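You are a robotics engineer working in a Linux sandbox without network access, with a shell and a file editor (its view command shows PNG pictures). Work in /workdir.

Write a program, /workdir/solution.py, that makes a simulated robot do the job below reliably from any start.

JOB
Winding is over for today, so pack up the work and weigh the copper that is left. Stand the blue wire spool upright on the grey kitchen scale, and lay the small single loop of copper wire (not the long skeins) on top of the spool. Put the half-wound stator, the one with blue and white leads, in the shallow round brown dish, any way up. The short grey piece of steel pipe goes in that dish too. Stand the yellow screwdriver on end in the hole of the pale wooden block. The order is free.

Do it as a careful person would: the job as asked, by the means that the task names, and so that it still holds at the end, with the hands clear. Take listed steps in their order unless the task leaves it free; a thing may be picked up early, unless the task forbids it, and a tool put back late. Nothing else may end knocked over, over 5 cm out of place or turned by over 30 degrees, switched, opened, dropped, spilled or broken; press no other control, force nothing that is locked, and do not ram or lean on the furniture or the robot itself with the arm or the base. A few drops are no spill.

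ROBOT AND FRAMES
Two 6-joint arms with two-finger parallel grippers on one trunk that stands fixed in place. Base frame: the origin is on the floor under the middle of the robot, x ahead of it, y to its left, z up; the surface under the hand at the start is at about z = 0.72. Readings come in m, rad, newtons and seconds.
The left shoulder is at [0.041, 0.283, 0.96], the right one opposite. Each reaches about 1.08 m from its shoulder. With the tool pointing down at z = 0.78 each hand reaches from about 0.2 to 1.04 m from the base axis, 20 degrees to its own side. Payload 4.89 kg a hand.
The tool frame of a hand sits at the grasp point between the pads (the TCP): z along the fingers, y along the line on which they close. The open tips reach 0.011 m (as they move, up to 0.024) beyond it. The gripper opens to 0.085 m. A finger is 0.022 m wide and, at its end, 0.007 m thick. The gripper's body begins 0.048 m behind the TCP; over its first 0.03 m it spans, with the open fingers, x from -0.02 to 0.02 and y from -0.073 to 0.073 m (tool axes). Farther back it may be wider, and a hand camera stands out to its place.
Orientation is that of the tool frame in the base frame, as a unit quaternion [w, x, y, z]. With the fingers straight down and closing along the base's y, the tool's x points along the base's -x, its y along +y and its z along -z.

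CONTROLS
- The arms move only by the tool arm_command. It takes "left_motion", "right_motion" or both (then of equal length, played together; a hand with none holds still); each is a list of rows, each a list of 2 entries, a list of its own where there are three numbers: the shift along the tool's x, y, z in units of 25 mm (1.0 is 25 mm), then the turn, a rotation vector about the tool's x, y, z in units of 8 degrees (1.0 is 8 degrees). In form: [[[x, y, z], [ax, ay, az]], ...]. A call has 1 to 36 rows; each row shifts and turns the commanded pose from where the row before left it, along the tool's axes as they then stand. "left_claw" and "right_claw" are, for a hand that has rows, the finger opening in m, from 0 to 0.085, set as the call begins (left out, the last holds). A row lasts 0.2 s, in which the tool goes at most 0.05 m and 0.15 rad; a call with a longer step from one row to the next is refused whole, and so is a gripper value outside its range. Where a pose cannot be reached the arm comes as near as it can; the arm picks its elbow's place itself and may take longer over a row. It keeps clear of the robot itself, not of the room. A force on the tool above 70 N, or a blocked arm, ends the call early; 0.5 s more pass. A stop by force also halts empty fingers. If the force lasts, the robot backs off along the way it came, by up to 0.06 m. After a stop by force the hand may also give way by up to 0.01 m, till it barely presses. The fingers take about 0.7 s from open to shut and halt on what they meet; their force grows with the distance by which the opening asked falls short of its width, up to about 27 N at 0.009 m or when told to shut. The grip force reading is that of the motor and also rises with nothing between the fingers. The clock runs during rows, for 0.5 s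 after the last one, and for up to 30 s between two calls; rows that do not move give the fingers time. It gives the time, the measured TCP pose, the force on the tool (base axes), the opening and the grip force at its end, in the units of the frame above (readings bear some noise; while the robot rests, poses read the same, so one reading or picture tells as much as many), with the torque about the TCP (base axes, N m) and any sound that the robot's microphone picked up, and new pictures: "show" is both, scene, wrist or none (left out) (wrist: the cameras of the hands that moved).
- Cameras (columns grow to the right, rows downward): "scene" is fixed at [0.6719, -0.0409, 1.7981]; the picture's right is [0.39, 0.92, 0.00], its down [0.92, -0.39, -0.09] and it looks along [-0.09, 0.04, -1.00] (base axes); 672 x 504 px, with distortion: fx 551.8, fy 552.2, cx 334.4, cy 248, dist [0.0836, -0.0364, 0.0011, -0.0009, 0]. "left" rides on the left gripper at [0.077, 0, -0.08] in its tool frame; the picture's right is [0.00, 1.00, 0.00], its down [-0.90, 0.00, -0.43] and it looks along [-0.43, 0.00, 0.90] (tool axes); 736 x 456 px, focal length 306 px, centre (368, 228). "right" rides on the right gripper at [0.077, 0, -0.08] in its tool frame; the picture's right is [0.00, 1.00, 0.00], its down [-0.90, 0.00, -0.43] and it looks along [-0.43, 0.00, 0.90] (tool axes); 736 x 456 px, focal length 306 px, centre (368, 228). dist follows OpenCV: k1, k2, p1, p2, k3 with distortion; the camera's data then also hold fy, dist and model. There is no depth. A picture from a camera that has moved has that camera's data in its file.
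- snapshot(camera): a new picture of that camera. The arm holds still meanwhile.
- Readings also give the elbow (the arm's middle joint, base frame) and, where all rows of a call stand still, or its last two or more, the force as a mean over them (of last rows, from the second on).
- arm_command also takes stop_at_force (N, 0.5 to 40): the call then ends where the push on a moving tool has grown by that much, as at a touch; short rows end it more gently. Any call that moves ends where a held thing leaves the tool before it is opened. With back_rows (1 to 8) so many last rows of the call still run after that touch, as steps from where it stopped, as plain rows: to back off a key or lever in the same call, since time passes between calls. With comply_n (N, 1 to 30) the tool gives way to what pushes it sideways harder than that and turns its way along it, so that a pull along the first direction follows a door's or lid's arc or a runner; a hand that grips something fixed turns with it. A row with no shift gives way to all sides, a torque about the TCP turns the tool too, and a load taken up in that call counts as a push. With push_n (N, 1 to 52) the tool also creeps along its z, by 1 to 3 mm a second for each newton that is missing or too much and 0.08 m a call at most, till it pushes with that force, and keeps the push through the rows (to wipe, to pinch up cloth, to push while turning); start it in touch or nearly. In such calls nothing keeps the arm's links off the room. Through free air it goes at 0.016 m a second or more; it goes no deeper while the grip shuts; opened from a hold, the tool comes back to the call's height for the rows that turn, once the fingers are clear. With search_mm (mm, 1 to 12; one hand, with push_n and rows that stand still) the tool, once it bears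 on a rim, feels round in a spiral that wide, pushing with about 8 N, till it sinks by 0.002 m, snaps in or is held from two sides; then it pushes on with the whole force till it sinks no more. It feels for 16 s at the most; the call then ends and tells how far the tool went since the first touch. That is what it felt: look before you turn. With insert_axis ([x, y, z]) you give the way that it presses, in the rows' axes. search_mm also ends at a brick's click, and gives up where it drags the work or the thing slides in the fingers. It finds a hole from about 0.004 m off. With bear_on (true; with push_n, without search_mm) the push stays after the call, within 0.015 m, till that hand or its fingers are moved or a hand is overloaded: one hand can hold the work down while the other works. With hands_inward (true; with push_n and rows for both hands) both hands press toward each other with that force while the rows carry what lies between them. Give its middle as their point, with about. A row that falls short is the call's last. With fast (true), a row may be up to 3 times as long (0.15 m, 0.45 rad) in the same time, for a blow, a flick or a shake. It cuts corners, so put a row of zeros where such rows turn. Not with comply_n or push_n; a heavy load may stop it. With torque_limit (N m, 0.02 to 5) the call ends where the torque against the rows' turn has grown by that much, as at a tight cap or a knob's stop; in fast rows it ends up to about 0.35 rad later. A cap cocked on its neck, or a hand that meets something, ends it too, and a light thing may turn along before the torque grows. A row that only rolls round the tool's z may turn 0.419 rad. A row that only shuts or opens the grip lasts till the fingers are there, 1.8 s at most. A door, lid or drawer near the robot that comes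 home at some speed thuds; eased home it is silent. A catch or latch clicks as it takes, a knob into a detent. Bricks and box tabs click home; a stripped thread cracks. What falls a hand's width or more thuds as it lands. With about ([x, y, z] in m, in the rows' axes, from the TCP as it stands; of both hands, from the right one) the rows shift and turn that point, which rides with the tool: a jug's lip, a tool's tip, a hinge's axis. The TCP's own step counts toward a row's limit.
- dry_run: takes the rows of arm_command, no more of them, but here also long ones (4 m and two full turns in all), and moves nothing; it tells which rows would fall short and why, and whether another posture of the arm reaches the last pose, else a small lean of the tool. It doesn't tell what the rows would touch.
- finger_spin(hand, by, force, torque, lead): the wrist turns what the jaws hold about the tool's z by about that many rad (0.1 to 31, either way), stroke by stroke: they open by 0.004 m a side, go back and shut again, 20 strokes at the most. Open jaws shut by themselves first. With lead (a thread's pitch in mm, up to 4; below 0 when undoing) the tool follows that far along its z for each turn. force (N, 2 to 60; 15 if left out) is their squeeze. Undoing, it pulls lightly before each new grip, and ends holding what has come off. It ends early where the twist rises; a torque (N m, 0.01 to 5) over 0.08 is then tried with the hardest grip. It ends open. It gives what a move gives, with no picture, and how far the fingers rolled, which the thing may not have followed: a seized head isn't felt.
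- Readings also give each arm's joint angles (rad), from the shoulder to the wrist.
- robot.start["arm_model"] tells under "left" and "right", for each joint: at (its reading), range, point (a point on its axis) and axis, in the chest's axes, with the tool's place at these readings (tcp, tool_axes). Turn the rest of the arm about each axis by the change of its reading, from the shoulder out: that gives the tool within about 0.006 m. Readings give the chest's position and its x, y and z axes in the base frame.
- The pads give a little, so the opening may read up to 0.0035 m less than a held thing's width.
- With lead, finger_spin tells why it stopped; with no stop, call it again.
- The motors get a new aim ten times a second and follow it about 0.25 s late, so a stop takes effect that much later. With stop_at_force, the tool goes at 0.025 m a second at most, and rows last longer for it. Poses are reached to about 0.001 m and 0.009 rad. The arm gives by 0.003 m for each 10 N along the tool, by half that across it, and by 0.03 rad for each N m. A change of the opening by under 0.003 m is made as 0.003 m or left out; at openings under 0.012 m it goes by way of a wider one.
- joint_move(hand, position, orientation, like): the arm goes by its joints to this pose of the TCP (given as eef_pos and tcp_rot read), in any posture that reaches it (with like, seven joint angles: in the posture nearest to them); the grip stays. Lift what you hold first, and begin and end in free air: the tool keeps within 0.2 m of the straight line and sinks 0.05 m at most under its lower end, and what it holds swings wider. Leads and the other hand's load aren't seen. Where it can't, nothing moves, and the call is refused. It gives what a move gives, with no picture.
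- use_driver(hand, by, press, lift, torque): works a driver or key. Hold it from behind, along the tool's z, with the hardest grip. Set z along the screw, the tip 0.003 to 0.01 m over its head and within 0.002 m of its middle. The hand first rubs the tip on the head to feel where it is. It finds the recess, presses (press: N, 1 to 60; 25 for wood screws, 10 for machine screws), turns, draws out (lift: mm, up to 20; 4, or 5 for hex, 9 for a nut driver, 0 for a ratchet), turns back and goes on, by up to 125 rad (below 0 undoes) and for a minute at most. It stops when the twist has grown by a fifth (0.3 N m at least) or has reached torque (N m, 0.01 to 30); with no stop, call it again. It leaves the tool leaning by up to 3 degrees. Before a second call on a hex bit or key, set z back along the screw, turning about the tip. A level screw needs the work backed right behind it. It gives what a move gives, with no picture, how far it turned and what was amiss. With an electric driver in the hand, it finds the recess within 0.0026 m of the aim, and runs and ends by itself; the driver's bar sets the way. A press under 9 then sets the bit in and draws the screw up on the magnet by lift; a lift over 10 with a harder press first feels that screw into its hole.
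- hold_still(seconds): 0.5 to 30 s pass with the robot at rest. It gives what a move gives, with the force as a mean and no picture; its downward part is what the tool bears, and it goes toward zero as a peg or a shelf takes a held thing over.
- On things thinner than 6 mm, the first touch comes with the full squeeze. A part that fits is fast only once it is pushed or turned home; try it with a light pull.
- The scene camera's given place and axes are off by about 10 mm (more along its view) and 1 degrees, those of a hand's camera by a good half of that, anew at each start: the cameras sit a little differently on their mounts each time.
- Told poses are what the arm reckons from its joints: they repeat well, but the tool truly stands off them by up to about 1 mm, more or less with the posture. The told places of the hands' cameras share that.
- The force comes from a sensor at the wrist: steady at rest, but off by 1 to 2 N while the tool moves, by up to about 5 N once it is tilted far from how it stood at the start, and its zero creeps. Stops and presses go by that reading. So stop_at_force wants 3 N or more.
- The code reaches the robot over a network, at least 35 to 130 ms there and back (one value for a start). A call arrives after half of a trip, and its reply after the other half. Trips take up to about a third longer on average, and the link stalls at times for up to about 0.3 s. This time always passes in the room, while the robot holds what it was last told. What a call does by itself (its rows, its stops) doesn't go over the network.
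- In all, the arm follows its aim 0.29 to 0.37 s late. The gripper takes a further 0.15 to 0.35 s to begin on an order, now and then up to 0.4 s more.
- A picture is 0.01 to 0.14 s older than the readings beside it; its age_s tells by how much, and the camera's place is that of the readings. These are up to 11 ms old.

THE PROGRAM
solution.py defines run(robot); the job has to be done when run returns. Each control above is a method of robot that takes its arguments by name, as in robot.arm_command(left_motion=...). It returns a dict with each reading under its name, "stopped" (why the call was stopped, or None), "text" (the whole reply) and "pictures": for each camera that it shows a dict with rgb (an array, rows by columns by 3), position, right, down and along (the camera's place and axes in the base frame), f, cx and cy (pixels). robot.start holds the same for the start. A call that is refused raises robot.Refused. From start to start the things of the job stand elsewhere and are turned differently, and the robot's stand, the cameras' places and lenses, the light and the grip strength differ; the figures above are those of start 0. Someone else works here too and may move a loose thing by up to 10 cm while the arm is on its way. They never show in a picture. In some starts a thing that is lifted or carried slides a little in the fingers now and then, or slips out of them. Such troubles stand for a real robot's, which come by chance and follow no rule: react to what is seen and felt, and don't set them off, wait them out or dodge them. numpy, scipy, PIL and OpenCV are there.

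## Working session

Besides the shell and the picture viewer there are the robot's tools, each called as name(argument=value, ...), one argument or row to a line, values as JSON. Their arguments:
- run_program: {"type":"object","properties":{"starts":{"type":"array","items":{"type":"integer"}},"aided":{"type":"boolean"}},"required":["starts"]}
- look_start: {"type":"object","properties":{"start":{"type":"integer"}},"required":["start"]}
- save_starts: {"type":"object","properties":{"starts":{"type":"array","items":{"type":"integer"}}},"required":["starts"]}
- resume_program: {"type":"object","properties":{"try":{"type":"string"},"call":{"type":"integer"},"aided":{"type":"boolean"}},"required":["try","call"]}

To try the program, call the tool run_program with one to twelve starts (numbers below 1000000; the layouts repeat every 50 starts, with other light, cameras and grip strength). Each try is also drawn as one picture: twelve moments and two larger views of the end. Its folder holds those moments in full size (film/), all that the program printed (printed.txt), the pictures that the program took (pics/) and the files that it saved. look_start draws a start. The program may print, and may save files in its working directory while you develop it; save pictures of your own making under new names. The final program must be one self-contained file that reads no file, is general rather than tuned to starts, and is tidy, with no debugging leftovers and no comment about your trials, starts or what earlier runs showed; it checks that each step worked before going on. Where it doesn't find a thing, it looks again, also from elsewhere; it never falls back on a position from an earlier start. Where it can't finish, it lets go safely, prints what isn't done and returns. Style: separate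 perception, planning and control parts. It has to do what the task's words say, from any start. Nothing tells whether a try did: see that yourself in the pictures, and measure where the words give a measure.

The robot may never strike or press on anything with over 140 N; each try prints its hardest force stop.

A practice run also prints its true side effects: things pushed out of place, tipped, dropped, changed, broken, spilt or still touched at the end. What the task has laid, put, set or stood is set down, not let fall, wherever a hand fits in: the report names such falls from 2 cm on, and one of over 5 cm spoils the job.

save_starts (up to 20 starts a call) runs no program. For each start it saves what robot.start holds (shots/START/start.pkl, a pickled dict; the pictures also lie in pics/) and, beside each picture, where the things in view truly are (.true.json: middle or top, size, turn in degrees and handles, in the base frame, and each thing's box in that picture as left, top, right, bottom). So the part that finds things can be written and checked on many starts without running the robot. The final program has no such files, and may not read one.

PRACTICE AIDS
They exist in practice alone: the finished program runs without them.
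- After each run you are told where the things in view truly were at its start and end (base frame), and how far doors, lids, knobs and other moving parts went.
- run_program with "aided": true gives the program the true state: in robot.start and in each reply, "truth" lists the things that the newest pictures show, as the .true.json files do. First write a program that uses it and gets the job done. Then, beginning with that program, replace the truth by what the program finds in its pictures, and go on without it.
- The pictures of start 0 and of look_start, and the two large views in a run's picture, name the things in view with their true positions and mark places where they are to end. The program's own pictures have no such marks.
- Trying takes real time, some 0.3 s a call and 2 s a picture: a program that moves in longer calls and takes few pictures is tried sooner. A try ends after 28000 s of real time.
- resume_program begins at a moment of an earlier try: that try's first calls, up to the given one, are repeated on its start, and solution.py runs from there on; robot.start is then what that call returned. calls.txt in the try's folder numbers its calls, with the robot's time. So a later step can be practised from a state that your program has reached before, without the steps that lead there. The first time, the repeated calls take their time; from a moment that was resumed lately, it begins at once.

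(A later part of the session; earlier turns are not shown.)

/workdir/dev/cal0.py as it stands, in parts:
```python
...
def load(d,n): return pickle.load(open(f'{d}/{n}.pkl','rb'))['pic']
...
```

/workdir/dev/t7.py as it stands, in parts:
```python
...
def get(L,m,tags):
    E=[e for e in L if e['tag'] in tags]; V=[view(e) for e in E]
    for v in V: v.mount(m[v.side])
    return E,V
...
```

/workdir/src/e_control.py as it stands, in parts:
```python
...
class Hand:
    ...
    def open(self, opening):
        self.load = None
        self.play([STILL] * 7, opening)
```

```bash
cd /workdir; cat src/c_flat.py src/d_solid.py
```

```text
# ---------------------------------------------------------------- picture cues

# Ranges of log(red/green), log(green/blue) and log(brightness).
TINTS = {
    "spool blue": ((-0.8, -0.22), (-0.5, -0.12), (2.5, 6.0)),
    "dish brown": ((0.24, 0.6), (0.03, 0.32), (2.5, 5.2)),
    "pale wood": ((0.14, 0.38), (0.2, 0.6), (4.0, 6.0)),
    "light grey": ((-0.08, 0.1), (-0.12, 0.1), (4.5, 6.0)),
    "steel": ((-0.08, 0.2), (-0.12, 0.2), (3.5, 5.0)),
    "copper": ((0.42, 1.0), (0.2, 0.7), (2.5, 6.0)),
    "reddish": ((0.22, 1.3), (-0.3, 0.6), (2.5, 6.0)),
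    "amber": ((0.08, 0.6), (0.75, 4.0), (3.5, 6.0)),
    "black": ((-0.12, 0.2), (-0.15, 0.25), (0.0, 4.2)),
    "white": ((-0.08, 0.15), (-0.12, 0.15), (5.0, 6.0)),
}
UNSEEN = 0.3


def picture_cues(rgb, names):
    """Maps from 0 to 1 of how well each pixel shows the named cues.

    The cue "edge" is two maps, the cosine and sine of twice the edge's angle,
    so that it reads alike whichever side of an edge is the brighter.
    """
    log = np.log(rgb.astype(np.float32) + 8)
    tones = (log[..., 0] - log[..., 1], log[..., 1] - log[..., 2], log.mean(axis=-1))
    by_row, by_column = (cv2.Sobel(log, cv2.CV_32F, dx, dy, scale=0.125) for dx, dy in ((0, 1), (1, 0)))
    rr, cc, rc = ((a * b).mean(axis=-1) for a, b in ((by_row, by_row), (by_column, by_column), (by_row, by_column)))
    maps = {}
    for name in names:
        if name == "edge":
            maps[name] = np.dstack([rr - cc, 2 * rc]) / (rr + cc + 0.04 ** 2)[..., None]
        elif name == "blue streak":
            blue = np.clip(-tones[1], 0, 0.6)
            wide = cv2.morphologyEx(cv2.morphologyEx(blue, cv2.MORPH_CLOSE, np.ones((3, 3))), cv2.MORPH_OPEN,
                                    np.ones((9, 9)))
            maps[name] = np.clip((blue - wide - 0.15) / 0.2, 0, 1)
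        elif name == "brightness":
            maps[name] = tones[2]
        elif name == "smooth":
            maps[name] = 0.06 ** 2 / (rr + cc + 0.06 ** 2)
        else:
            outside = sum((np.maximum(np.maximum(low - tone, tone - high), 0) / slack) ** 2
                          for tone, (low, high), slack in zip(tones, TINTS[name], (0.06, 0.08, 0.25)))
            maps[name] = np.exp(-outside)
    return maps


def fused_cues(views, grid, step, names):
    """The cues on a level grid, averaged over the views; near and steep views count most."""
    totals, weights = dict.fromkeys(names, 0.0), np.zeros(grid.shape[:2], np.float32)
    for view in views:
        offsets = view.position - grid
        distance = np.linalg.norm(offsets, axis=-1)
        pixels = view.project(grid)
        seen = cv2.erode(sample(view.clear(), pixels), np.ones((3, 3), np.uint8))
        weight = (seen * (np.maximum(offsets[..., 2], 0) / distance) ** 6 / distance ** 2).astype(np.float32)
        blur = max(0.6, 0.45 * step * view.focal / max(view.position[2] - grid[0, 0, 2], 0.05))
        maps = picture_cues(sample(cv2.GaussianBlur(view.rgb, (0, 0), blur), pixels), names)
        for name in names:
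            totals[name] = totals[name] + maps[name] * (weight[..., None] if maps[name].ndim == 3 else weight)
        weights += weight
    unseen = 0.02 / (weights + 0.02)
    share = 1 / (weights + 0.02)
    return {name: total * (share[..., None] if total.ndim == 3 else share) for name, total in totals.items()}, unseen


# ---------------------------------------------------------------- shapes seen from above

@dataclass
class Part:
    """Points of a shape that should show a cue, or lack it. Edges also have their normals' angles."""
    cue: str
    points: np.ndarray
    normals: np.ndarray = None
    weight: float = 1.0
    lacking: bool = False


@dataclass
class Shape:
    """How a thing looks in the level plane that lies `rise` above its support."""
    rise: float
    period: int
    parts: list

    @property
    def radius(self):
        return max(np.linalg.norm(part.points, axis=1).max() for part in self.parts)


def edges(*paths, **options):
    """Edges along paths whose corners are given in millimetres."""
    points, normals = [], []
    for path in paths:
        for start, end in itertools.pairwise(np.asarray(path, float) / 1000):
            count = int(np.ceil(np.linalg.norm(end - start) / 0.001))
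            points += [start + (end - start) * (k + 0.5) / count for k in range(count)]
            normals += [np.radians(bearing(end - start) + 90)] * count
    return Part("edge", np.array(points), np.array(normals), **options)


def area(cue, *paths, **options):
    """The points that lie inside an odd number of these closed paths."""
    reach = int(max(np.abs(path).max() for path in paths)) + 1
    mask = np.zeros((2 * reach + 1,) * 2, np.uint8)
    cv2.fillPoly(mask, [np.round(np.asarray(path)[:, ::-1] + reach).astype(np.int32) for path in paths], 1)
    return Part(cue, (np.argwhere(mask) - reach) / 1000, **options)


def circle(radius, u=0.0, v=0.0):
    angles = np.linspace(0, 2 * np.pi, 49)
    return np.stack([u + radius * np.cos(angles), v + radius * np.sin(angles)], axis=1)


def mirrored(*half):
    """The closed path that is symmetric about the shape's axis."""
    half = np.array(half, float)
    return np.vstack([half, half[::-1] * [1, -1], half[:1]])


def box(start, end, half_width):
    return mirrored((start, half_width), (end, half_width))


def sides(*path):
    return np.array(path, float), np.array(path, float) * [1, -1]


def loop(grown):
    """The egg-shaped middle line of the wire loop, grown outward by some millimetres."""
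    path = mirrored((-36, 4), (-31, 14.5), (-23, 20), (-14, 22), (3, 20), (22, 14.5), (32, 8.5), (36, 3))
    return path + grown * unit(path - np.clip(path, [-14, 0], [24, 0]))


SHAPES = {
    "spool": Shape(0.088, 0, [
        edges(circle(62)), edges(circle(15.3), circle(31)),
        area("spool blue", circle(29), circle(17)), area("spool blue", circle(61), circle(33))]),
    "scale": Shape(0.0165, 360, [
        edges(*sides((-90, 85), (90, 85))), edges(box(-109, -109, 65), box(109, 109, 65)),
        edges(box(-97, -73, 30), circle(9, -85, -56), weight=0.4),
        area("light grey", box(-65, 100, 78)), area("smooth", box(-65, 80, 78))]),
    "dish": Shape(0.0385, 0, [
        edges(circle(101)), edges(circle(88)), area("dish brown", circle(99), circle(89))]),
    "block": Shape(0.0435, 90, [
        edges(box(-55, 55, 55)), edges(circle(10)),
        area("pale wood", box(-52, 52, 52), circle(13)), area("smooth", box(-50, 50, 50), circle(14))]),
    "loop": Shape(0.002, 360, [
        edges(loop(4.5)), edges(loop(-4.5)),
        area("copper", loop(3), loop(-3)), area("copper", loop(-8), lacking=True, weight=0.5),
        area("copper", loop(22), loop(10), lacking=True, weight=3)]),
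    "pipe": Shape(0.008, 360, [
        *map(edges, sides((-19, 8.2), (-13, 8.2), (-12, 7.5), (20, 7.3))),
        edges(box(-20, -20, 5)), edges(box(21.5, 21.5, 5)), edges(box(-12.7, -12.7, 5), weight=0.5),
        edges(*sides((-8, 2), (18, 2)), *sides((-8, 4.5), (18, 4.5))), area("steel", box(-18, 18, 5)),
        edges(*sides((25, 7.5), (35, 7.5)), lacking=True), edges(*sides((-24, 8), (-34, 8)), lacking=True)]),
    "screwdriver": Shape(0.009, 360, [
        edges(*sides((-94, 9.5), (-81, 10), (-80, 10.5), (-51, 10.5), (-50, 9.5), (-13, 8.5), (2, 4), (54, 3.5))),
        edges(box(-97, -97, 5), box(-81, -81, 8), box(-50, -50, 8), weight=0.7),
        area("black", box(-78, -53, 8)), area("amber", box(-94, -84, 7), box(-47, -8, 7)),
        area("amber", box(0, 52, 2), weight=0.4)]),
}


def stamp(points, values, reach, step):
    """A kernel that takes the mean over the points of a map times the values."""
    kernel = np.zeros((2 * reach + 1,) * 2, np.float32)
    cells = points / step + reach
    corner, rest = np.floor(cells).astype(int), cells % 1
    for di, dj in itertools.product((0, 1), repeat=2):
        shares = np.abs(1 - di - rest[:, 0]) * np.abs(1 - dj - rest[:, 1])
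        np.add.at(kernel, (corner[:, 0] + di, corner[:, 1] + dj), shares * values / len(points))
    return kernel


def shape_scores(shape, yaw, maps, unseen, reach, step):
    """The weighted geometric mean of the parts' matches, less for what should be lacking, all over the maps."""
    total = 0.0
    for part in shape.parts:
        points = part.points @ turn(UP, yaw)[:2, :2].T

        def mean(image, values=1.0):
            return cv2.matchTemplate(image, stamp(points, values, reach, step), cv2.TM_CCORR)

        if part.cue == "edge":
            twice = 2 * (part.normals + np.radians(yaw))
            match = mean(maps["edge"][..., 0], np.cos(twice)) + mean(maps["edge"][..., 1], np.sin(twice))
        else:
            match = mean(maps[part.cue])
        match = 1 - match if part.lacking else (match + 0.25 * UNSEEN) / (1.25 - mean(unseen))
        total = total + part.weight * np.log(np.clip(match, 0.03, 1))
    return np.exp(total / sum(part.weight for part in shape.parts if not part.lacking))


def match_shape(shape, views, centre, half, height, step, yaws, count=1, partly_hidden=False):
    """The best places of a shape in a level square, best first. Unless it may be hidden, unseen parts count against it."""
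    reach = int(shape.radius / step) + 2
    grid = level_grid(centre, half + reach * step, height, step)
    maps, unseen = fused_cues(views, grid, step, {part.cue for part in shape.parts})
    scores = np.array([shape_scores(shape, yaw, maps, unseen * partly_hidden, reach, step) for yaw in yaws])
    best, places = scores.max(axis=0), grid[reach:-reach, reach:-reach]
    sightings = []
    for _ in range(count):
        cell = np.unravel_index(best.argmax(), best.shape)
        yaw = yaws[scores[:, cell[0], cell[1]].argmax()]
        sightings.append(Sighting(places[cell], turn(UP, yaw), float(best[cell])))
        best = np.where(np.linalg.norm(places - places[cell], axis=-1) < 0.8 * shape.radius, 0, best)
    return sightings


def find_shape(shape, views, centre, half, support, count):
    """Search coarsely over all turns, then fit the best places finely, either end first."""
    height = support + shape.rise
    coarse = float(np.clip(shape.radius / 35, 0.0015, 0.003))
    yaw_step = min(np.degrees(2.5 * coarse / shape.radius), 10)
    yaws = np.arange(0, shape.period, yaw_step) if shape.period else [0]
    sightings = []
    for rough in match_shape(shape, views, centre, half, height, coarse, yaws, count):
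        near = [rough.yaw + end + yaw_step * k / 4 for end in range(0, shape.period, 180) for k in range(-4, 5)]
        sightings += match_shape(shape, views, rough.point, 0.011, height, coarse / 2, near or [0])
    return best_first(sightings)


def find_pipe(views, centre, half, support, count):
    """Other things share its outline, but they do not look the same all along their length."""
    sightings = find_shape(SHAPES["pipe"], views, centre, half, support, count)
    for sighting in sightings:
        tube = sighting.place(level_grid([0.005, 0], 0.012, 0, 0.001)[:, 7:-7])
        brightness = fused_cues(views, tube, 0.001, {"brightness"})[0]["brightness"]
        sighting.score /= 1 + ((brightness - brightness.mean(axis=0)).std() / 0.15) ** 4
    return best_first(sightings)


def reddish_patch(views, centre, radius):
    """The area and the middle of what is reddish on a level disc."""
    step = 0.001
    grid = level_grid(centre, radius, centre[2], step)
    share = fused_cues(views, grid, step, {"reddish"})[0]["reddish"] * (np.linalg.norm(grid - centre, axis=-1) < radius)
    return share.sum() * step ** 2, np.average(grid.reshape(-1, 3), axis=0, weights=share.ravel() + 1e-9)

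# ---------------------------------------------------------------- bodies in space

@dataclass
class Strand:
    """A line in a body's own frame that shows a tint, or edges at `radius` to both sides of it.

    `grace` is the match that it is granted where it does not show.
    """
    cue: str
    points: np.ndarray
    tangents: np.ndarray
    radius: float
    weight: float
    grace: float


def strand(cue, *paths, radius=0.0, weight=1.0, grace=0.05, count=16):
    """Evenly spaced points along paths that are given in millimetres."""
    points, tangents = [], []
    for path in map(np.asarray, paths):
        lengths = np.r_[0, np.cumsum(np.linalg.norm(np.diff(path, axis=0), axis=1))]
        knots = np.stack([np.interp(np.linspace(0, lengths[-1], count + 1), lengths, c) for c in path.T], axis=1)
        points.append((knots[1:] + knots[:-1]) / 2000)
        tangents.append(unit(np.diff(knots, axis=0)))
    return Strand(cue, np.vstack(points), np.vstack(tangents), radius / 1000, weight, grace)


def ring(radius, height):
    return np.c_[circle(radius), np.full(49, height)]


def spine(start, end):
    return (0, 0, start), (0, 0, end)


# The stator's frame sits half way along its shaft, with z toward the long end and x toward the blue lead.
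# The leads can bend, so they count for little.
BLUE_LEAD = ((29.5, -0.5, -6), (29, -2, 5), (28, -4, 20), (25.5, -6.5, 35), (20, -9, 47), (12, -11, 53),
             (3, -12, 59), (-3, -12, 66), (-10, -8, 74), (-13, -1, 78), (-9, 4, 74), (-3, 3, 67), (0, 2, 61))
WHITE_LEADS = (((-27, -6, 5), (-34, -10, 17), (-38, -12, 30), (-37, -11, 45), (-29, -10, 58), (-18, -7, 67)),
               ((-24, -6, 10), (-26, -7, 22), (-28, -5, 35), (-26, -2, 48), (-20, -1, 58), (-10, 0, 64)))
STATOR = [
    strand("blue streak", BLUE_LEAD, count=30, weight=0.7, grace=0.5),
    strand("white", *WHITE_LEADS, count=8, weight=0.5, grace=0.15),
    strand("copper", ring(29, -15)), strand("edge", spine(-10, 58), radius=6.2, count=8),
    strand("edge", ring(51.3, -19), count=24), strand("edge", spine(-40, -19), radius=51.8, count=3, weight=0.5)]
STATOR_HULL = np.vstack([ring(51, -18), ring(51, -41), ring(7, -60), ring(7, 60)]) / 1000

# The screwdriver's frame sits at its tip, with z toward the handle.
SCREWDRIVER = [
    strand("black", spine(150, 173), count=6), strand("amber", spine(179, 191), spine(100, 144), count=6),
    strand("edge", spine(148, 177), radius=10.2, count=6), strand("edge", spine(112, 145), radius=9.4, count=6),
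    strand("edge", spine(44, 92), radius=3.7, count=8), strand("edge", spine(3, 40), radius=1.8, count=8)]


def body_maps(view, body, blur):
    """The cues that a body needs, widened by `blur` pixels, and where the view is clear."""
    maps = picture_cues(cv2.GaussianBlur(view.rgb, (0, 0), 0.6), {line.cue for line in body})
    kernel = cv2.getStructuringElement(cv2.MORPH_ELLIPSE, (2 * int(blur) + 1,) * 2)
    clear = view.clear()
    for name, image in maps.items():
        if name == "edge":
            maps[name] = cv2.GaussianBlur(image, (0, 0), blur) * clear[..., None]
        else:
            maps[name] = cv2.GaussianBlur(cv2.dilate(image, kernel), (0, 0), blur) * clear
    return maps, clear


def body_scores(body, views, cue_maps, points, rotations):
    """The weighted geometric mean of the strands' matches, for each pose."""
    total = 0.0
    for line in body:
        places = points[:, None] + line.points @ rotations.transpose(0, 2, 1)
        tangents = line.tangents @ rotations.transpose(0, 2, 1)
        matches, weights = 0.01, 0.2
        for view, (maps, clear) in zip(views, cue_maps):
            if line.cue == "edge":
                side = line.radius * unit(np.cross(tangents, places - view.position))
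                outline = np.hstack([places + side, places - side])
                pixels = view.project(outline)
                step = unit(view.project(outline + 0.001 * np.hstack([tangents, tangents])) - pixels)
                twice = np.stack([step[..., 0] ** 2 - step[..., 1] ** 2, -2 * step[..., 0] * step[..., 1]], axis=-1)
                match = (sample(maps["edge"], pixels) * twice).sum(axis=-1)
            else:
                pixels = view.project(places)
                match = sample(maps[line.cue], pixels)
            matches, weights = matches + match.mean(axis=1), weights + sample(clear, pixels).mean(axis=1)
        total = total + line.weight * np.log(np.clip(matches / weights, 0, 1) + line.grace)
    return np.exp(total / sum(line.weight for line in body))


def scattered(points, rotations, random, shift, twist):
    """The poses, each shifted and twisted at random in its own axes."""
    shifts, twists = random.normal(size=(2, len(points), 3))
    return (points + np.einsum("nij,nj->ni", rotations, shifts * shift),
            rotations @ Rotation.from_rotvec(twists * twist, degrees=True).as_matrix())


# The stages of a fit: blur in pixels, scatter of place and turn, and how many poses are kept.
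STAGES = ((4, 0.004, 8, 100), (2, 0.002, 4, 30), (1, 0.0007, 1.5, 10))


def fit_body(body, views, points, rotations, shifts=(1, 1, 1), twists=(1, 1, 1), stages=STAGES):
    """Breed the given poses, on ever sharper cues, into the one that best matches the views.

    `shifts` and `twists` tell along and about which of its own axes the body is free.
    """
    random = np.random.default_rng(0)
    for blur, shift, twist, kept in stages:
        cue_maps = [body_maps(view, body, blur) for view in views]
        for _ in range(8):
            scores = body_scores(body, views, cue_maps, points, rotations)
            best = np.argsort(-scores)[:kept]
            parents = np.resize(best, 500)
            spread = np.r_[np.zeros(kept), random.uniform(0.1, 1.3, 500 - kept)][:, None]
            points, rotations = scattered(points[parents], rotations[parents], random,
                                          spread * shift * shifts, spread * twist * twists)
    return Sighting(points[0], rotations[0], float(scores.max()))


def find_stator(views, centre, half, support, count):
    """Try resting poses whose blue lead runs through a thin blue streak, then all leans about the core found."""
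    random = np.random.default_rng(0)
    lead, tries = STATOR[0].points, 30000 // len(views)
    points, rotations = [], []
    for view in views:
        pixels = np.argwhere(body_maps(view, STATOR[:1], 0.5)[0]["blue streak"] > 0.5)[:, ::-1]
        pixels = pixels[np.abs(view.on_plane(pixels, support + 0.09) - centre)[:, :2].max(axis=1) < half + 0.08]
        if len(pixels):
            tilts = np.where(random.random(tries) < 0.6, 24, random.uniform(0, 130, tries))
            angles = np.c_[random.uniform(0, 360, tries), tilts, random.uniform(0, 360, tries)]
            turned = Rotation.from_euler("ZYZ", angles, degrees=True).as_matrix()
            offsets = np.einsum("nij,nj->ni", turned, random.choice(lead, tries))
            heights = support - (turned[:, 2] @ STATOR_HULL.T).min(axis=1) + offsets[:, 2]
            points.append(view.on_plane(random.choice(pixels, tries), heights[:, None]) - offsets)
            rotations.append(turned)
    if not points:
        return []
    points, rotations = np.vstack(points), np.vstack(rotations)
    tinted = [line for line in STATOR if line.cue != "edge"]
    rough = body_scores(tinted, views, [body_maps(view, tinted, 5) for view in views], points, rotations)
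    sightings = []
    for _ in range(count):
        near = np.linalg.norm(points - points[rough.argmax()], axis=1) < 0.06
        best = np.argsort(-rough * near)[:500]
        sightings.append(fit_body(STATOR, views, points[best], rotations[best]))
        rough[near] = 0
    sightings = best_first(sightings)
    core, leans = np.array([0, 0, -0.018]), rotations[:8000]
    second_fit = fit_body(STATOR, views, sightings[0].place(core) - leans @ core, leans,
                          stages=((1.5, 0.002, 5, 150), (1.5, 0.002, 4, 60), STAGES[-1]))
    return best_first([second_fit, sightings[0]])[:1] + sightings[1:]


def fit_body_near(body, views, pose, shift, twist, count=3000):
    """Fit a body that may be off a pose by so much along and about each of its axes."""
    points, rotations = scattered(np.tile(pose.point, (count, 1)), np.tile(pose.axes, (count, 1, 1)),
                                  np.random.default_rng(0), shift, twist)
    return fit_body(body, views, points, rotations, np.sign(shift), np.sign(twist))


def find_lying_screwdriver(views, centre, half, support, count):
    """Its outline gives the rough place; the fit in space allows for an end that is propped up."""
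    sightings = []
    for flat in find_shape(SHAPES["screwdriver"], views, centre, half, support, count):
        rough = Pose(flat.place([0.097, 0, 0]), tool_axes(-flat.axes[:, 0], flat.axes[:, 1]))
        sightings.append(fit_body_near(SCREWDRIVER, views, rough, (0.008, 0.003, 0.004), (1.5, 4, 0)))
    return best_first(sightings)


def find_held_screwdriver(views, expected):
    """The fingers keep it in their middle plane, in which it may have slid or swung."""
    return fit_body_near(SCREWDRIVER, views, expected, (0.02, 0, 0.012), (0, 9, 0))


def find_standing_screwdriver(views, pivot):
    """The best match among the leans at which its shaft runs through `pivot`, inside the bore."""
    leans = itertools.product(range(0, 360, 3), np.arange(0, 36, 1.5), (0,))
    rotations = np.repeat(Rotation.from_euler("ZYZ", list(leans), degrees=True).as_matrix(), 3, axis=0)
    points = pivot - rotations[:, :, 2] * np.resize([0.014, 0.018, 0.022], len(rotations))[:, None]
    scores = body_scores(SCREWDRIVER, views, [body_maps(view, SCREWDRIVER, 1.5) for view in views], points, rotations)
    return Sighting(points[scores.argmax()], rotations[scores.argmax()], float(scores.max()))


# ---------------------------------------------------------------- things by name

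# The match from which a sighting counts as the thing itself.
SURE = {"spool": 0.45, "scale": 0.6, "dish": 0.58, "block": 0.58, "loop": 0.37, "pipe": 0.38, "stator": 0.52,
        "screwdriver": 0.5, "held screwdriver": 0.33, "standing screwdriver": 0.4}
REACH = 1.05


def find(name, views, centre, half, support, count):
    """Sightings of a thing that rests at the height `support`, in a square about `centre` and within reach."""
    finder = {"stator": find_stator, "screwdriver": find_lying_screwdriver, "pipe": find_pipe}.get(name)
    sightings = (finder or functools.partial(find_shape, SHAPES[name]))(views, centre, half, support, count)
    return [sighting for sighting in sightings if np.linalg.norm(sighting.point[:2]) < REACH]


def match_in_place(name, view, sighting):
    """How well a new view shows a thing where it was last seen."""
    if name in SHAPES and name != "screwdriver":
        return match_shape(SHAPES[name], [view], sighting.point, 0.005, sighting.point[2], 0.001,
                           sighting.yaw + np.arange(-3, 4), partly_hidden=True)[0].score
    body = STATOR if name == "stator" else SCREWDRIVER
    points, rotations = scattered(np.tile(sighting.point, (1000, 1)), np.tile(sighting.axes, (1000, 1, 1)),
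                                  np.random.default_rng(0), 0.002, 0.7)
    return body_scores(body, [view], [body_maps(view, body, 1)], points, rotations).max()
```

```bash
cd /workdir; cat dev/calls.py dev/z_log.py; ls runs | tail -15; ls runs/026_start70
```

```text
import pickle,sys,numpy as np
from scipy.spatial.transform import Rotation as Rot
np.set_printoptions(precision=4,suppress=True,linewidth=200)
def show(run,t0,t1,full=False):
    L=pickle.load(open(f'/workdir/runs/{run}/log.pkl','rb')); clock=0
    for i,(tag,m,a,r) in enumerate(L['calls']):
        clock=r.get('clock',clock)
        if not t0<=clock<=t1: continue
        if m=='dry_run': print(i,'dry',a,r['text'][:300].replace('\n',' ')); continue
        sides=[s for s in('left','right') if s+'_motion' in a] or ['left','right']
        out=''
        for s in sides:
            w,x,y,z=r[s+'_tcp_rot']; R=Rot.from_quat([x,y,z,w]).as_matrix()
            out+=' %s p%s z%s y%s w%.1f f%.0f F%s'%(s[0].upper(),np.array(r[s+'_eef_pos']),R[:,2].round(2),R[:,1].round(2),r[s+'_width']*1e3,r[s+'_finger_force'],np.array(r[s+'_force']).round(1))
        print(i,'t%.0f'%clock,tag[:8],{k.split('_')[-1]:v for k,v in a.items()},out,(r['stopped'] or '')[:40])
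        if full: print(r['text'])
if __name__=='__main__': show(sys.argv[1],float(sys.argv[2]),float(sys.argv[3]),len(sys.argv)>4)


# ---- dev only
import pickle
LOG, TRUTH = [], {}
NAME={'spool':'blue wire spool','scale':'kitchen scale','dish':'ceiling fan cover','block':'pale winding stand','loop':'small copper coil','pipe':'pipe drift','screwdriver':'taped screwdriver','stator':'half-wound stator'}
TAG=['start']
class Spy:
    def __init__(s, robot): s.r = robot; s.start = robot.start; s.Refused = robot.Refused; s.clock = 0
    def __getattr__(s, k):
        f = getattr(s.r, k)
        def g(**a):
            r = f(**a)
            for t in r.get('truth') or []: TRUTH[t['name']] = t
            s.clock = r.get('clock', s.clock)
            if k == 'snapshot': s.pic = r['pictures'][a['camera']]; s.vis = [t['name'] for t in r.get('truth') or []]
            else: CALLS.append((TAG[0], k, {x: (len(y) if isinstance(y, list) else y) for x, y in a.items()}, {x: y for x, y in r.items() if x not in ('pictures', 'truth')}))
            return r
        return g
CALLS = []
def wrapm(cls, name, after=None, tag=None):
    f = getattr(cls, name) if cls else globals()[name]
    def g(*a, **k):
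        old = TAG[0]
        if tag: TAG[0] = tag(*a)
        try:
            r = f(*a, **k)
            if after: after(r, *a)
            return r
        finally: TAG[0] = old
    if cls: setattr(cls, name, g)
    else: globals()[name] = g
def logview(v, hand, *a):
    pic = dict(hand.robot.pic); pic['rgb'] = cv2.imencode('.png', pic['rgb'])[1]
    LOG.append(dict(tag=TAG[0], side=hand.side, pic=pic, p=hand.pose.point, R=hand.pose.axes, w=hand.width, blockers=v.blockers, truth=dict(TRUTH), seen=hand.robot.vis, clock=hand.robot.clock))
def err(name, s):
    t = TRUTH.get(NAME[name])
    if not t: return ' @%.0f,%.0f' % tuple(middle_of(name, s)[:2] * 1e3)
    e = (middle_of(name, s) - t['centre']) * 1e3
    return '(%.0f,%.0f%s)' % (e[0], e[1], ',%.0f' % e[2] if name in ('stator', 'screwdriver') else '')
say = lambda *a: print(*a, end=' ')
wrapm(Hand, 'view', logview)
wrapm(Bench, 'survey', tag=lambda *a: 'survey')
wrapm(Bench, 'examine', lambda r, b, n, *a: say('%s %.2f%s' % (n, r.score, err(n, r)) if r else n + ' NONE'), lambda b, n, *a: 'ex_' + n)
wrapm(Bench, 'still_there', tag=lambda b, n, *a: 'st_' + n)
wrapm(ScrewdriverIntoBlock, 'watch', tag=lambda *a: 'watch')
wrapm(None, 'match_in_place', lambda r, n, *a: say('in:%.2f' % r))
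wrapm(None, 'find_held_screwdriver', lambda r, *a: say('held %.2f%s' % (r.score, err('screwdriver', r))))
wrapm(None, 'find_standing_screwdriver', lambda r, *a: say('stand %.2f %.0f' % (r.score, angle_between(r.axes[:, 2], UP))))
wrapm(None, 'accomplish', lambda r, t, *a: print('=> %s t%.0f' % (r, t.bench.hands[0].robot.clock)))
wrapm(Hand, 'grip', lambda r, h, *a: say('%s w%.1f' % (h.side[0].upper(), h.width * 1e3)))
wrapm(None, 'reddish_patch', lambda r, *a: say('red%.0f' % (r[0] * 1e6)))
wrapm(None, 'find', lambda r, n, *a: FINDS.append((n, a[3], len(LOG), [(q.score, middle_of(n, q)) for q in r])))
FINDS = []
wrapm(Transfer, 'set_down', lambda r, t, h, d: say('dz%.0f' % ((h.pose.point - d.point)[2] * 1e3)))
CAL = []
wrapm(None, 'calibrate', lambda r, *a: (CAL.append(r), print('table %.4f' % r[1])))
_run = run
def run(robot):
    try: _run(Spy(robot))
    finally: pickle.dump(dict(views=LOG, calls=CALLS, cal=CAL, finds=FINDS), open('log.pkl', 'wb'))
025_start61
025_start64
025_start72
026_start15
026_start17
026_start52
026_start55
026_start57
026_start60
026_start62
026_start63
026_start66
026_start68
026_start69
026_start70
calls.txt
film
film.png
log.pkl
pics
printed.txt
solution.py
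```

```bash
cd /workdir; cat > dev/q6.py <<'E'
import pickle,sys,glob,numpy as np
np.set_printoptions(precision=1,suppress=True,linewidth=200)
for d in sorted(glob.glob('/workdir/runs/%s*'%sys.argv[1])):
    L=pickle.load(open(d+'/log.pkl','rb')); C=L['calls']
    print(d.split('/')[-1])
    prev=None
    for i,(tag,m,a,r) in enumerate(C):
        if m=='arm_command' and r['stopped'] and 'as was asked' in r['stopped']:
            s='left' if 'left_motion' in a else 'right'
            j=i-1
            while C[j][1]=='dry_run': j-=1
            p=C[j][3]
            print('  %3d t%3.0f %s touch%s w%.0f z%.4f from z%.4f Fbefore %s Fafter %s'%(i,r['clock'],s[0],a['stop_at_force'],r[s+'_width']*1e3,r[s+'_eef_pos'][2],p[s+'_eef_pos'][2],np.array(p[s+'_force']),np.array(r[s+'_force'])))
E
python3 dev/q6.py 026 | awk '!/w6[0-9] /' | head -120
```

```text
026_start15
   29 t156 r touch4 w16 z0.7606 from z0.8047 Fbefore [-0.1 -0.1 -0.2] Fafter [-1.2 -0.3  0.9]
   51 t249 l touch5 w13 z0.8315 from z0.8842 Fbefore [  0.   -0.2 -10.7] Fafter [ 0.4 -0.1 -9.8]
   86 t369 l touch5 w54 z0.8264 from z0.8497 Fbefore [ 0.3  0.4 -6.1] Fafter [ 0.   0.8 -5.9]
  116 t466 l touch3 w33 z0.8493 from z0.8702 Fbefore [ 0.3 -0.1  0.1] Fafter [0.1 0.3 1.8]
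  183 t703 r touch4 w18 z0.8681 from z0.9242 Fbefore [3.6 1.9 1.2] Fafter [2.4 1.6 2.2]
  185 t708 r touch3 w18 z0.8629 from z0.8658 Fbefore [2.3 2.  0.3] Fafter [2.6 1.9 1.6]
026_start17
   29 t152 r touch4 w16 z0.7576 from z0.8067 Fbefore [ 0.4 -0.2 -0.3] Fafter [-0.7  0.1  0.3]
   61 t250 l touch5 w13 z0.8310 from z0.8835 Fbefore [ 1.5  0.2 -9.8] Fafter [ 0.8  0.  -9.1]
   99 t381 l touch5 w53 z0.8275 from z0.8517 Fbefore [ 0.9  0.1 -6.8] Fafter [-0.5 -0.1 -5.8]
  155 t562 l touch3 w32 z0.8511 from z0.8706 Fbefore [ 0.6 -0.3 -0.1] Fafter [0.1 0.8 0.8]
  180 t660 r touch4 w18 z0.8678 from z0.9286 Fbefore [ 0.9  1.1 -1.5] Fafter [ 1.   1.  -0.3]
  182 t666 r touch3 w18 z0.8644 from z0.8672 Fbefore [ 0.9  1.2 -1.6] Fafter [ 0.5  0.7 -1.1]
026_start52
   29 t152 r touch4 w16 z0.7574 from z0.8066 Fbefore [ 0.3 -1.1  0.2] Fafter [-0.1  0.1  1. ]
   58 t244 l touch5 w13 z0.8314 from z0.8841 Fbefore [  1.6  -0.9 -10.4] Fafter [ 1.2 -1.1 -9. ]
   94 t373 l touch5 w53 z0.8269 from z0.8493 Fbefore [ 1.   0.5 -6.8] Fafter [-0.1 -0.1 -5.7]
  124 t467 l touch3 w33 z0.8492 from z0.8696 Fbefore [ 0.4  0.4 -0.1] Fafter [-0.4  0.6  0.2]
  150 t568 r touch4 w18 z0.8670 from z0.9314 Fbefore [ 2.6  0.5 -2.1] Fafter [ 2.   0.2 -0.5]
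  152 t574 r touch3 w18 z0.8626 from z0.8647 Fbefore [ 3.5 -0.9 -1.1] Fafter [ 2.4 -1.1 -0.8]
026_start55
   29 t156 r touch4 w16 z0.7587 from z0.8054 Fbefore [ 1.1 -0.3 -0.7] Fafter [ 0.   0.6 -0.3]
   59 t244 l touch5 w13 z0.8306 from z0.8829 Fbefore [  1.7  -0.4 -11.1] Fafter [  1.1  -0.9 -11. ]
   96 t366 l touch5 w54 z0.8265 from z0.8492 Fbefore [ 1.1 -0.4 -5.5] Fafter [ 0.1 -0.2 -5.3]
  126 t461 l touch3 w32 z0.8495 from z0.8700 Fbefore [ 0.4 -0.2  0.6] Fafter [ 0.4 -0.8  1.9]
  151 t554 r touch4 w18 z0.8680 from z0.9281 Fbefore [ 6.1 -2.7 -1.1] Fafter [ 5.8 -2.9 -0.1]
  153 t560 r touch3 w18 z0.8630 from z0.8658 Fbefore [ 4.5 -2.6 -0.8] Fafter [ 3.9 -2.7 -0.4]
026_start57
   29 t157 r touch4 w16 z0.7590 from z0.8052 Fbefore [ 0.5 -0.7 -0.7] Fafter [-0.3 -0.8 -0.1]
   59 t247 l touch5 w13 z0.8315 from z0.8823 Fbefore [ -0.7   0.  -10.1] Fafter [ 0.  -1.1 -8.9]
   96 t372 l touch5 w53 z0.8278 from z0.8521 Fbefore [ 1.  -0.5 -6.6] Fafter [ 0.1 -1.3 -5.2]
  126 t470 l touch3 w31 z0.8498 from z0.8699 Fbefore [ 0.8 -0.3  0.4] Fafter [-0.2 -0.2  2.2]
  149 t566 r touch4 w18 z0.8674 from z0.9296 Fbefore [ 1.5 -1.2 -0.9] Fafter [ 1.3 -1.4  1. ]
  151 t572 r touch3 w18 z0.8626 from z0.8657 Fbefore [ 2.  -1.4 -0.9] Fafter [ 1.6 -0.7  0.4]
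026_start60
   29 t157 r touch4 w16 z0.7580 from z0.8055 Fbefore [ 0.  -0.1 -0.1] Fafter [-1.2  0.1  0.5]
   59 t247 l touch5 w13 z0.8294 from z0.8833 Fbefore [ 1.1  0.6 -6.9] Fafter [ 0.7  0.7 -6.3]
   97 t380 l touch5 w53 z0.8267 from z0.8507 Fbefore [ 0.7  0.  -6.5] Fafter [ 0.5 -0.3 -5.3]
  127 t477 l touch3 w32 z0.8491 from z0.8691 Fbefore [0.1 0.  0.1] Fafter [-0.3  0.7  1.9]
  150 t572 r touch4 w18 z0.8671 from z0.9312 Fbefore [-1.5  0.  -1.8] Fafter [-1.6  0.   0.3]
  152 t578 r touch3 w18 z0.8626 from z0.8645 Fbefore [-0.9  0.  -0.9] Fafter [-1.3 -0.4 -0.7]
026_start62
   29 t161 r touch4 w16 z0.7579 from z0.8065 Fbefore [ 0.2  0.5 -0.3] Fafter [-0.8  0.8  0.3]
   59 t252 l touch5 w13 z0.8374 from z0.8823 Fbefore [  1.   -1.2 -11.4] Fafter [  0.8  -0.4 -11.7]
   97 t387 l touch5 w53 z0.8263 from z0.8508 Fbefore [ 0.7  0.6 -5.8] Fafter [ 0.3 -0.1 -5.5]
  127 t486 l touch3 w32 z0.8497 from z0.8701 Fbefore [ 0.9 -0.5 -0.4] Fafter [1.1 0.6 0.7]
  150 t581 r touch4 w18 z0.8684 from z0.9314 Fbefore [-2.2 -4.1  4.9] Fafter [-2.3 -5.1  6.3]
  152 t587 r touch3 w18 z0.8647 from z0.8667 Fbefore [-0.8 -1.7  2.7] Fafter [-1.8 -1.9  4.4]
026_start63
   29 t156 r touch4 w16 z0.7589 from z0.8040 Fbefore [ 0.   0.  -0.4] Fafter [-0.7 -0.1  0. ]
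   51 t254 l touch5 w13 z0.8327 from z0.8823 Fbefore [  0.8  -0.4 -10.9] Fafter [  0.4  -0.6 -10.1]
   87 t381 l touch5 w53 z0.8265 from z0.8503 Fbefore [ 0.3 -0.5 -6.3] Fafter [ 1.  -1.  -5.3]
  117 t478 l touch3 w32 z0.8493 from z0.8702 Fbefore [ 1.  -0.1 -0.9] Fafter [ 0.5 -0.8  0.7]
  143 t581 r touch4 w18 z0.8675 from z0.9313 Fbefore [-0.9 -2.3  0.4] Fafter [-1.1 -1.9  1.1]
  145 t587 r touch3 w18 z0.8625 from z0.8650 Fbefore [-0.9 -2.  -0.4] Fafter [-0.6 -1.7  0.6]
026_start66
   29 t157 r touch4 w16 z0.7586 from z0.8062 Fbefore [ 0.7 -0.6 -0.1] Fafter [ 0.3 -1.2 -0.3]
   57 t253 l touch5 w13 z0.8311 from z0.8848 Fbefore [  0.1   0.9 -11.5] Fafter [ -0.5   0.3 -10.7]
   92 t370 l touch5 w53 z0.8273 from z0.8495 Fbefore [ 0.4 -0.5 -7.7] Fafter [ 0.   0.1 -6.7]
  122 t468 l touch3 w32 z0.8493 from z0.8683 Fbefore [ 0.1 -0.1 -1.2] Fafter [0.  0.6 0. ]
  151 t572 r touch4 w18 z0.8683 from z0.9268 Fbefore [2.3 1.5 1.5] Fafter [1.8 2.4 3.2]
  153 t578 r touch3 w18 z0.8644 from z0.8676 Fbefore [1.7 1.3 1.7] Fafter [0.7 1.2 3. ]
026_start68
   29 t156 r touch4 w16 z0.7596 from z0.8074 Fbefore [ 0.4  0.2 -0.3] Fafter [-0.2  0.5 -0.1]
   58 t249 l touch5 w13 z0.8316 from z0.8841 Fbefore [  0.5   0.2 -11.5] Fafter [  0.8   0.3 -10.4]
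   91 t356 l touch5 w53 z0.8314 from z0.8232 Fbefore [-0.2 -1.3 -6.4] Fafter [ 2.6 -2.9 -7. ]
   93 t360 l touch5 w53 z0.8121 from z0.8218 Fbefore [-0.3 -1.5 -6.8] Fafter [-0.2 -0.5 -4.1]
  132 t477 l touch5 w53 z0.8283 from z0.8512 Fbefore [ 0.3 -0.6 -6.5] Fafter [-0.1 -0.3 -4.7]
  162 t576 l touch3 w31 z0.8496 from z0.8704 Fbefore [ 0.  -0.1 -0.6] Fafter [-1.1 -0.4  2.1]
  185 t670 r touch4 w18 z0.8678 from z0.9303 Fbefore [ 0.9 -2.6 -1.9] Fafter [ 0.9 -2.8  0.2]
  187 t676 r touch3 w18 z0.8622 from z0.8655 Fbefore [ 1.2 -1.7 -0.9] Fafter [ 1.4 -1.6  0. ]
026_start69
   29 t157 r touch4 w16 z0.7571 from z0.8044 Fbefore [0.8 0.2 0. ] Fafter [-0.8 -0.1  0.7]
   51 t249 l touch5 w13 z0.8314 from z0.8845 Fbefore [  0.1  -0.1 -10.7] Fafter [-0.3 -0.1 -9.2]
   88 t370 l touch5 w54 z0.8265 from z0.8509 Fbefore [ 0.3 -0.5 -6.4] Fafter [-0.2 -0.7 -5.2]
  118 t465 l touch3 w32 z0.8495 from z0.8677 Fbefore [-0.2 -0.3 -0.4] Fafter [-0.2 -0.4  0.4]
  141 t556 r touch4 w18 z0.8674 from z0.9310 Fbefore [ 1.5 -0.5 -0.9] Fafter [ 2.7 -0.2 -0.1]
  143 t562 r touch3 w18 z0.8631 from z0.8667 Fbefore [ 1.2 -1.2 -1.2] Fafter [ 1.6 -0.5 -0.8]
026_start70
   29 t161 r touch4 w16 z0.7607 from z0.8059 Fbefore [ 0.2  0.1 -0.4] Fafter [-0.5 -0.2  0.8]
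   57 t256 l touch5 w13 z0.8512 from z0.8830 Fbefore [ -0.1  -0.7 -10.7] Fafter [  0.3   0.  -10.5]
   95 t391 l touch5 w53 z0.8270 from z0.8497 Fbefore [ 0.9 -0.2 -6.7] Fafter [ 0.3 -1.1 -6.1]
  125 t491 l touch3 w30 z0.8498 from z0.8680 Fbefore [ 0.4 -1.2 -0.6] Fafter [ 0.  -0.4  0.6]
  164 t638 r touch4 w18 z0.8672 from z0.9287 Fbefore [ 4.9 -0.1  0.9] Fafter [ 4.6 -0.2  2.9]
  166 t644 r touch3 w18 z0.8637 from z0.8664 Fbefore [4.7 0.1 1.2] Fafter [ 4.4 -0.2  1.2]
```

```bash
cd /workdir; python3 dev/calls.py 026_start70 225 275 | cut -c1-260; python3 - <<'E'
import pickle,numpy as np
np.set_printoptions(precision=4,suppress=True)
L=pickle.load(open('runs/026_start70/log.pkl','rb'))
print(L['calls'][57][3]['text'])
for v in L['views']:
    if 200<v['clock']<290: 
        t=v['truth'].get('half-wound stator'); print(v['tag'],'%.0f'%v['clock'],v['side'],v['p'],'half-wound stator' in v['seen'],t and t['centre'], t and {k:t[k] for k in t if k not in('centre','name','box')})
E
cat runs/026_start70/printed.txt | head -30
```

```text
55 t229 start {'motion': 24}  L p[0.8021 0.0151 0.8502] z[ 0.15  0.16 -0.98] y[-0.7   0.72  0.01] w12.9 f21 F[ -0.4   0.1 -10.9] 
56 t252 start {'motion': 14, 'force': 7}  L p[ 0.2892 -0.0511  0.883 ] z[ 0.15  0.15 -0.98] y[-0.7   0.72  0.  ] w12.9 f21 F[ -0.1  -0.7 -10.7] 
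57 t256 start {'motion': 34, 'force': 5}  L p[ 0.2904 -0.051   0.8512] z[ 0.15  0.15 -0.98] y[-0.7   0.72  0.  ] w12.9 f20 F[  0.3   0.  -10.5] stopped in row 13 (left hand): the force
58 t258 start {'motion': 7, 'claw': 0.05}  L p[ 0.2904 -0.0509  0.8512] z[ 0.15  0.15 -0.98] y[-0.7   0.72  0.  ] w50.7 f0 F[ 0.7 -1.   0.1] 
59 t260 start {'motion': 4}  L p[ 0.2822 -0.0582  0.9   ] z[ 0.15  0.15 -0.98] y[-0.7   0.72  0.  ] w50.4 f0 F[ 0.3  0.3 -0.4] 
60 t261 start {'motion': 4}  L p[ 0.282  -0.0586  0.9613] z[ 0.15  0.15 -0.98] y[-0.7   0.72  0.  ] w50.4 f0 F[-0.4 -0.6 -0.3] 
61 t265 ex_stato {'motion': 16, 'claw': 0.085}  L p[0.4496 0.4702 1.023 ] z[ 0.  0. -1.] y[-0.  1.  0.] w85.2 f0 F[ 0.  -0.8 -0.6] 
62 t269 ex_stato {'motion': 13, 'claw': 0.085}  R p[ 0.2777 -0.0673  0.9981] z[ 0.09  0.13 -0.99] y[-0.82  0.57 -0.  ] w85.2 f0 F[-0.4 -0.2 -0.4] 
63 t272 ex_stato {'motion': 11, 'claw': 0.085}  R p[ 0.3202 -0.0514  0.997 ] z[-0.09  0.   -1.  ] y[0. 1. 0.] w85.2 f0 F[-0.1  0.1  0. ] 
64 t275 ex_stato {'motion': 11, 'claw': 0.085}  R p[ 0.279  -0.0345  0.9981] z[ 0.09 -0.13 -0.99] y[ 0.82  0.57 -0.  ] w85.2 f0 F[ 0.   0.  -0.6] 
clock: 255.6
left_eef_pos: [0.2904, -0.051, 0.8512]
left_tcp_rot: [0.1, -0.373, 0.921, 0.043]
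left_force: [0.3, 0.0, -10.5]
left_ft_torque: [-0.01, 0.06, 0.0]
left_width: 0.0129
left_finger_force: 20.1
left_joint angles: [0.958, 0.34, 0.0, 1.986, 2.288, 1.785, 1.733]
left_elbow: [0.1359, 0.3, 1.3611]
right_eef_pos: [0.449, -0.4709, 1.0214]
right_tcp_rot: [-0.001, 0.002, 1.0, -0.001]
right_force: [-0.3, 0.1, -0.1]
right_ft_torque: [-0.04, -0.03, -0.02]
right_width: 0.0852
right_finger_force: 0.1
right_joint angles: [-0.476, -0.257, 0.0, 2.105, 1.847, 1.573, -0.475]
right_elbow: [-0.033, -0.3639, 1.3709]
left joints allow a turn about the tool's z of: [4.712, -1.222]
chest position: [0.0, -0.0001, 0.9599]
chest axes: [[1.0, 0.0, -0.0002], [0.0, 1.0, 0.0001], [0.0002, -0.0001, 1.0]]
stopped in row 13 (left hand): the force on the tool changed by as much as was asked; the commanded pose now lies on the row's line, as far along as the tool got
ex_stator 200 left [0.8419 0.0358 0.9896] True [0.82, 0.032, 0.778] {'size': [0.102, 0.102, 0.12], 'yaw': -91.0, 'tilt': 24, 'foot_top_z': [0.693, 0.862]}
ex_stator 204 left [0.8085 0.0162 0.9908] True [0.82, 0.032, 0.778] {'size': [0.102, 0.102, 0.12], 'yaw': -91.0, 'tilt': 24, 'foot_top_z': [0.693, 0.862]}
st_stator 215 left [0.8443 0.0561 0.8872] True [0.82, 0.032, 0.778] {'size': [0.102, 0.102, 0.12], 'yaw': -91.0, 'tilt': 24, 'foot_top_z': [0.693, 0.862]}
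st_dish 252 left [ 0.2892 -0.0511  0.883 ] True [0.289, -0.049, 0.831] {'size': [0.102, 0.102, 0.12], 'yaw': -91.0, 'tilt': 4, 'foot_top_z': [0.767, 0.895]}
ex_stator 269 right [ 0.2777 -0.0673  0.9981] True [0.297, -0.068, 0.782] {'size': [0.102, 0.102, 0.12], 'yaw': -92.0, 'tilt': 21, 'foot_top_z': [0.704, 0.86]}
ex_stator 272 right [ 0.3202 -0.0514  0.997 ] True [0.297, -0.068, 0.782] {'size': [0.102, 0.102, 0.12], 'yaw': -92.0, 'tilt': 21, 'foot_top_z': [0.704, 0.86]}
ex_stator 275 right [ 0.279  -0.0345  0.9981] True [0.297, -0.068, 0.782] {'size': [0.102, 0.102, 0.12], 'yaw': -92.0, 'tilt': 21, 'foot_top_z': [0.704, 0.86]}
table 0.7215
dish 0.75(-1,-1) pipe 0.47(0,-1) in:0.62 R w15.9 in:0.67 dz2 pipe 0.63(-0,1) => True t176
dish 0.75(-1,-1) stator 0.66(1,1,-1) in:0.56 L w12.9 in:0.67 dz20 stator 0.62(0,-0,4) => True t275
scale 0.79(-1,-1) spool 0.72(-0,1) in:0.71 L w53.7 in:0.60 dz-1 spool 0.68(0,-0) => True t415
spool 0.69(0,-0) loop 0.52(2,-1) in:0.51 L w30.3 in:0.49 dz-2 spool 0.53(-1,-0) red1652 => True t506
block 0.77(-0,-0) screwdriver 0.84(-3,-1,2) in:0.78 R w18.3 Setback with the screwdriver: it slipped out of the fingers.
block 0.76(-0,-0) screwdriver 0.84(-2,-1,2) in:0.78 R w18.3 held 0.55(0,-0,1) dz-0 stand 0.54 28 => True t656
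stator 0.62(-1,-1,5) => True t670
spool 0.52(-1,-0) => True t699
spool 0.52(-1,-0) red1654 => True t710
The job is done.
```

```bash
cd /workdir; python3 - <<'E'
import pickle,numpy as np,glob
np.set_printoptions(precision=4,suppress=True)
for d in sorted(glob.glob('runs/026_*')):
  L=pickle.load(open(d+'/log.pkl','rb'))
  V=L['views']
  i=[k for k,v in enumerate(V) if v['tag']=='st_dish'][1]
  v=V[i];T=v['truth']; T2=V[i+1]['truth']
  c=np.array(T['ceiling fan cover']['centre'])
  zs=[r[s+'_eef_pos'][2] for (_,m,a,r) in L['calls'] for s in('left','right') if m=='arm_command' and r['stopped'] and s+'_motion' in a and abs(r[s+'_width']-.0129)<.001]
  print(d[-7:],'dish',c,'pipe',np.array(T['pipe drift']['centre'])-c,'stator held',np.array(T['half-wound stator']['centre'])-c,T['half-wound stator'].get('tilt'),'end',np.array(T2['half-wound stator']['centre'])-c,T2['half-wound stator'].get('tilt'),zs)
E
```

```text
start15 dish [0.4  0.03 0.74] pipe [ 0.052 -0.002 -0.008] stator held [-0.012 -0.001  0.097] 2 end [-0.008 -0.022  0.042] 21 [0.8315]
start17 dish [ 0.418 -0.031  0.74 ] pipe [ 0.052  0.001 -0.008] stator held [-0.014  0.002  0.097] 1 end [-0.013  0.003  0.044] 0 [0.831]
start52 dish [ 0.443 -0.002  0.74 ] pipe [ 0.052  0.002 -0.008] stator held [-0.012  0.002  0.097] 2 end [-0.01   0.004  0.044] 0 [0.8314]
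start55 dish [ 0.411 -0.092  0.74 ] pipe [ 0.051  0.    -0.008] stator held [-0.011  0.002  0.097] 2 end [-0.009  0.004  0.044] 0 [0.8306]
start57 dish [ 0.446 -0.093  0.74 ] pipe [ 0.052  0.    -0.008] stator held [-0.012 -0.003  0.095] 5 end [-0.008  0.002  0.044] 0 [0.8315]
start60 dish [ 0.406 -0.092  0.74 ] pipe [ 0.05  -0.001 -0.008] stator held [-0.011  0.002  0.098] 3 end [-0.009  0.004  0.044] 0 [0.8294]
start62 dish [ 0.392 -0.097  0.74 ] pipe [ 0.053 -0.002 -0.008] stator held [-0.012 -0.001  0.097] 2 end [-0.011  0.001  0.044] 0 [0.8374]
start63 dish [ 0.314 -0.003  0.74 ] pipe [ 0.051  0.001 -0.008] stator held [-0.012  0.     0.094] 1 end [-0.013  0.001  0.044] 0 [0.8327]
start66 dish [ 0.4  -0.02  0.74] pipe [ 0.052 -0.001 -0.008] stator held [-0.014  0.001  0.098] 1 end [-0.013  0.002  0.044] 0 [0.8311]
start68 dish [ 0.397 -0.043  0.74 ] pipe [ 0.052  0.    -0.008] stator held [-0.011  0.003  0.097] 3 end [-0.009  0.003  0.044] 0 [0.8316]
start69 dish [ 0.307 -0.045  0.74 ] pipe [ 0.053  0.002 -0.008] stator held [-0.014  0.001  0.097] 1 end [-0.015  0.001  0.044] 0 [0.8314]
start70 dish [ 0.304 -0.048  0.74 ] pipe [ 0.053 -0.002 -0.008] stator held [-0.015 -0.001  0.091] 4 end [-0.007 -0.02   0.042] 21 [0.8512]
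```

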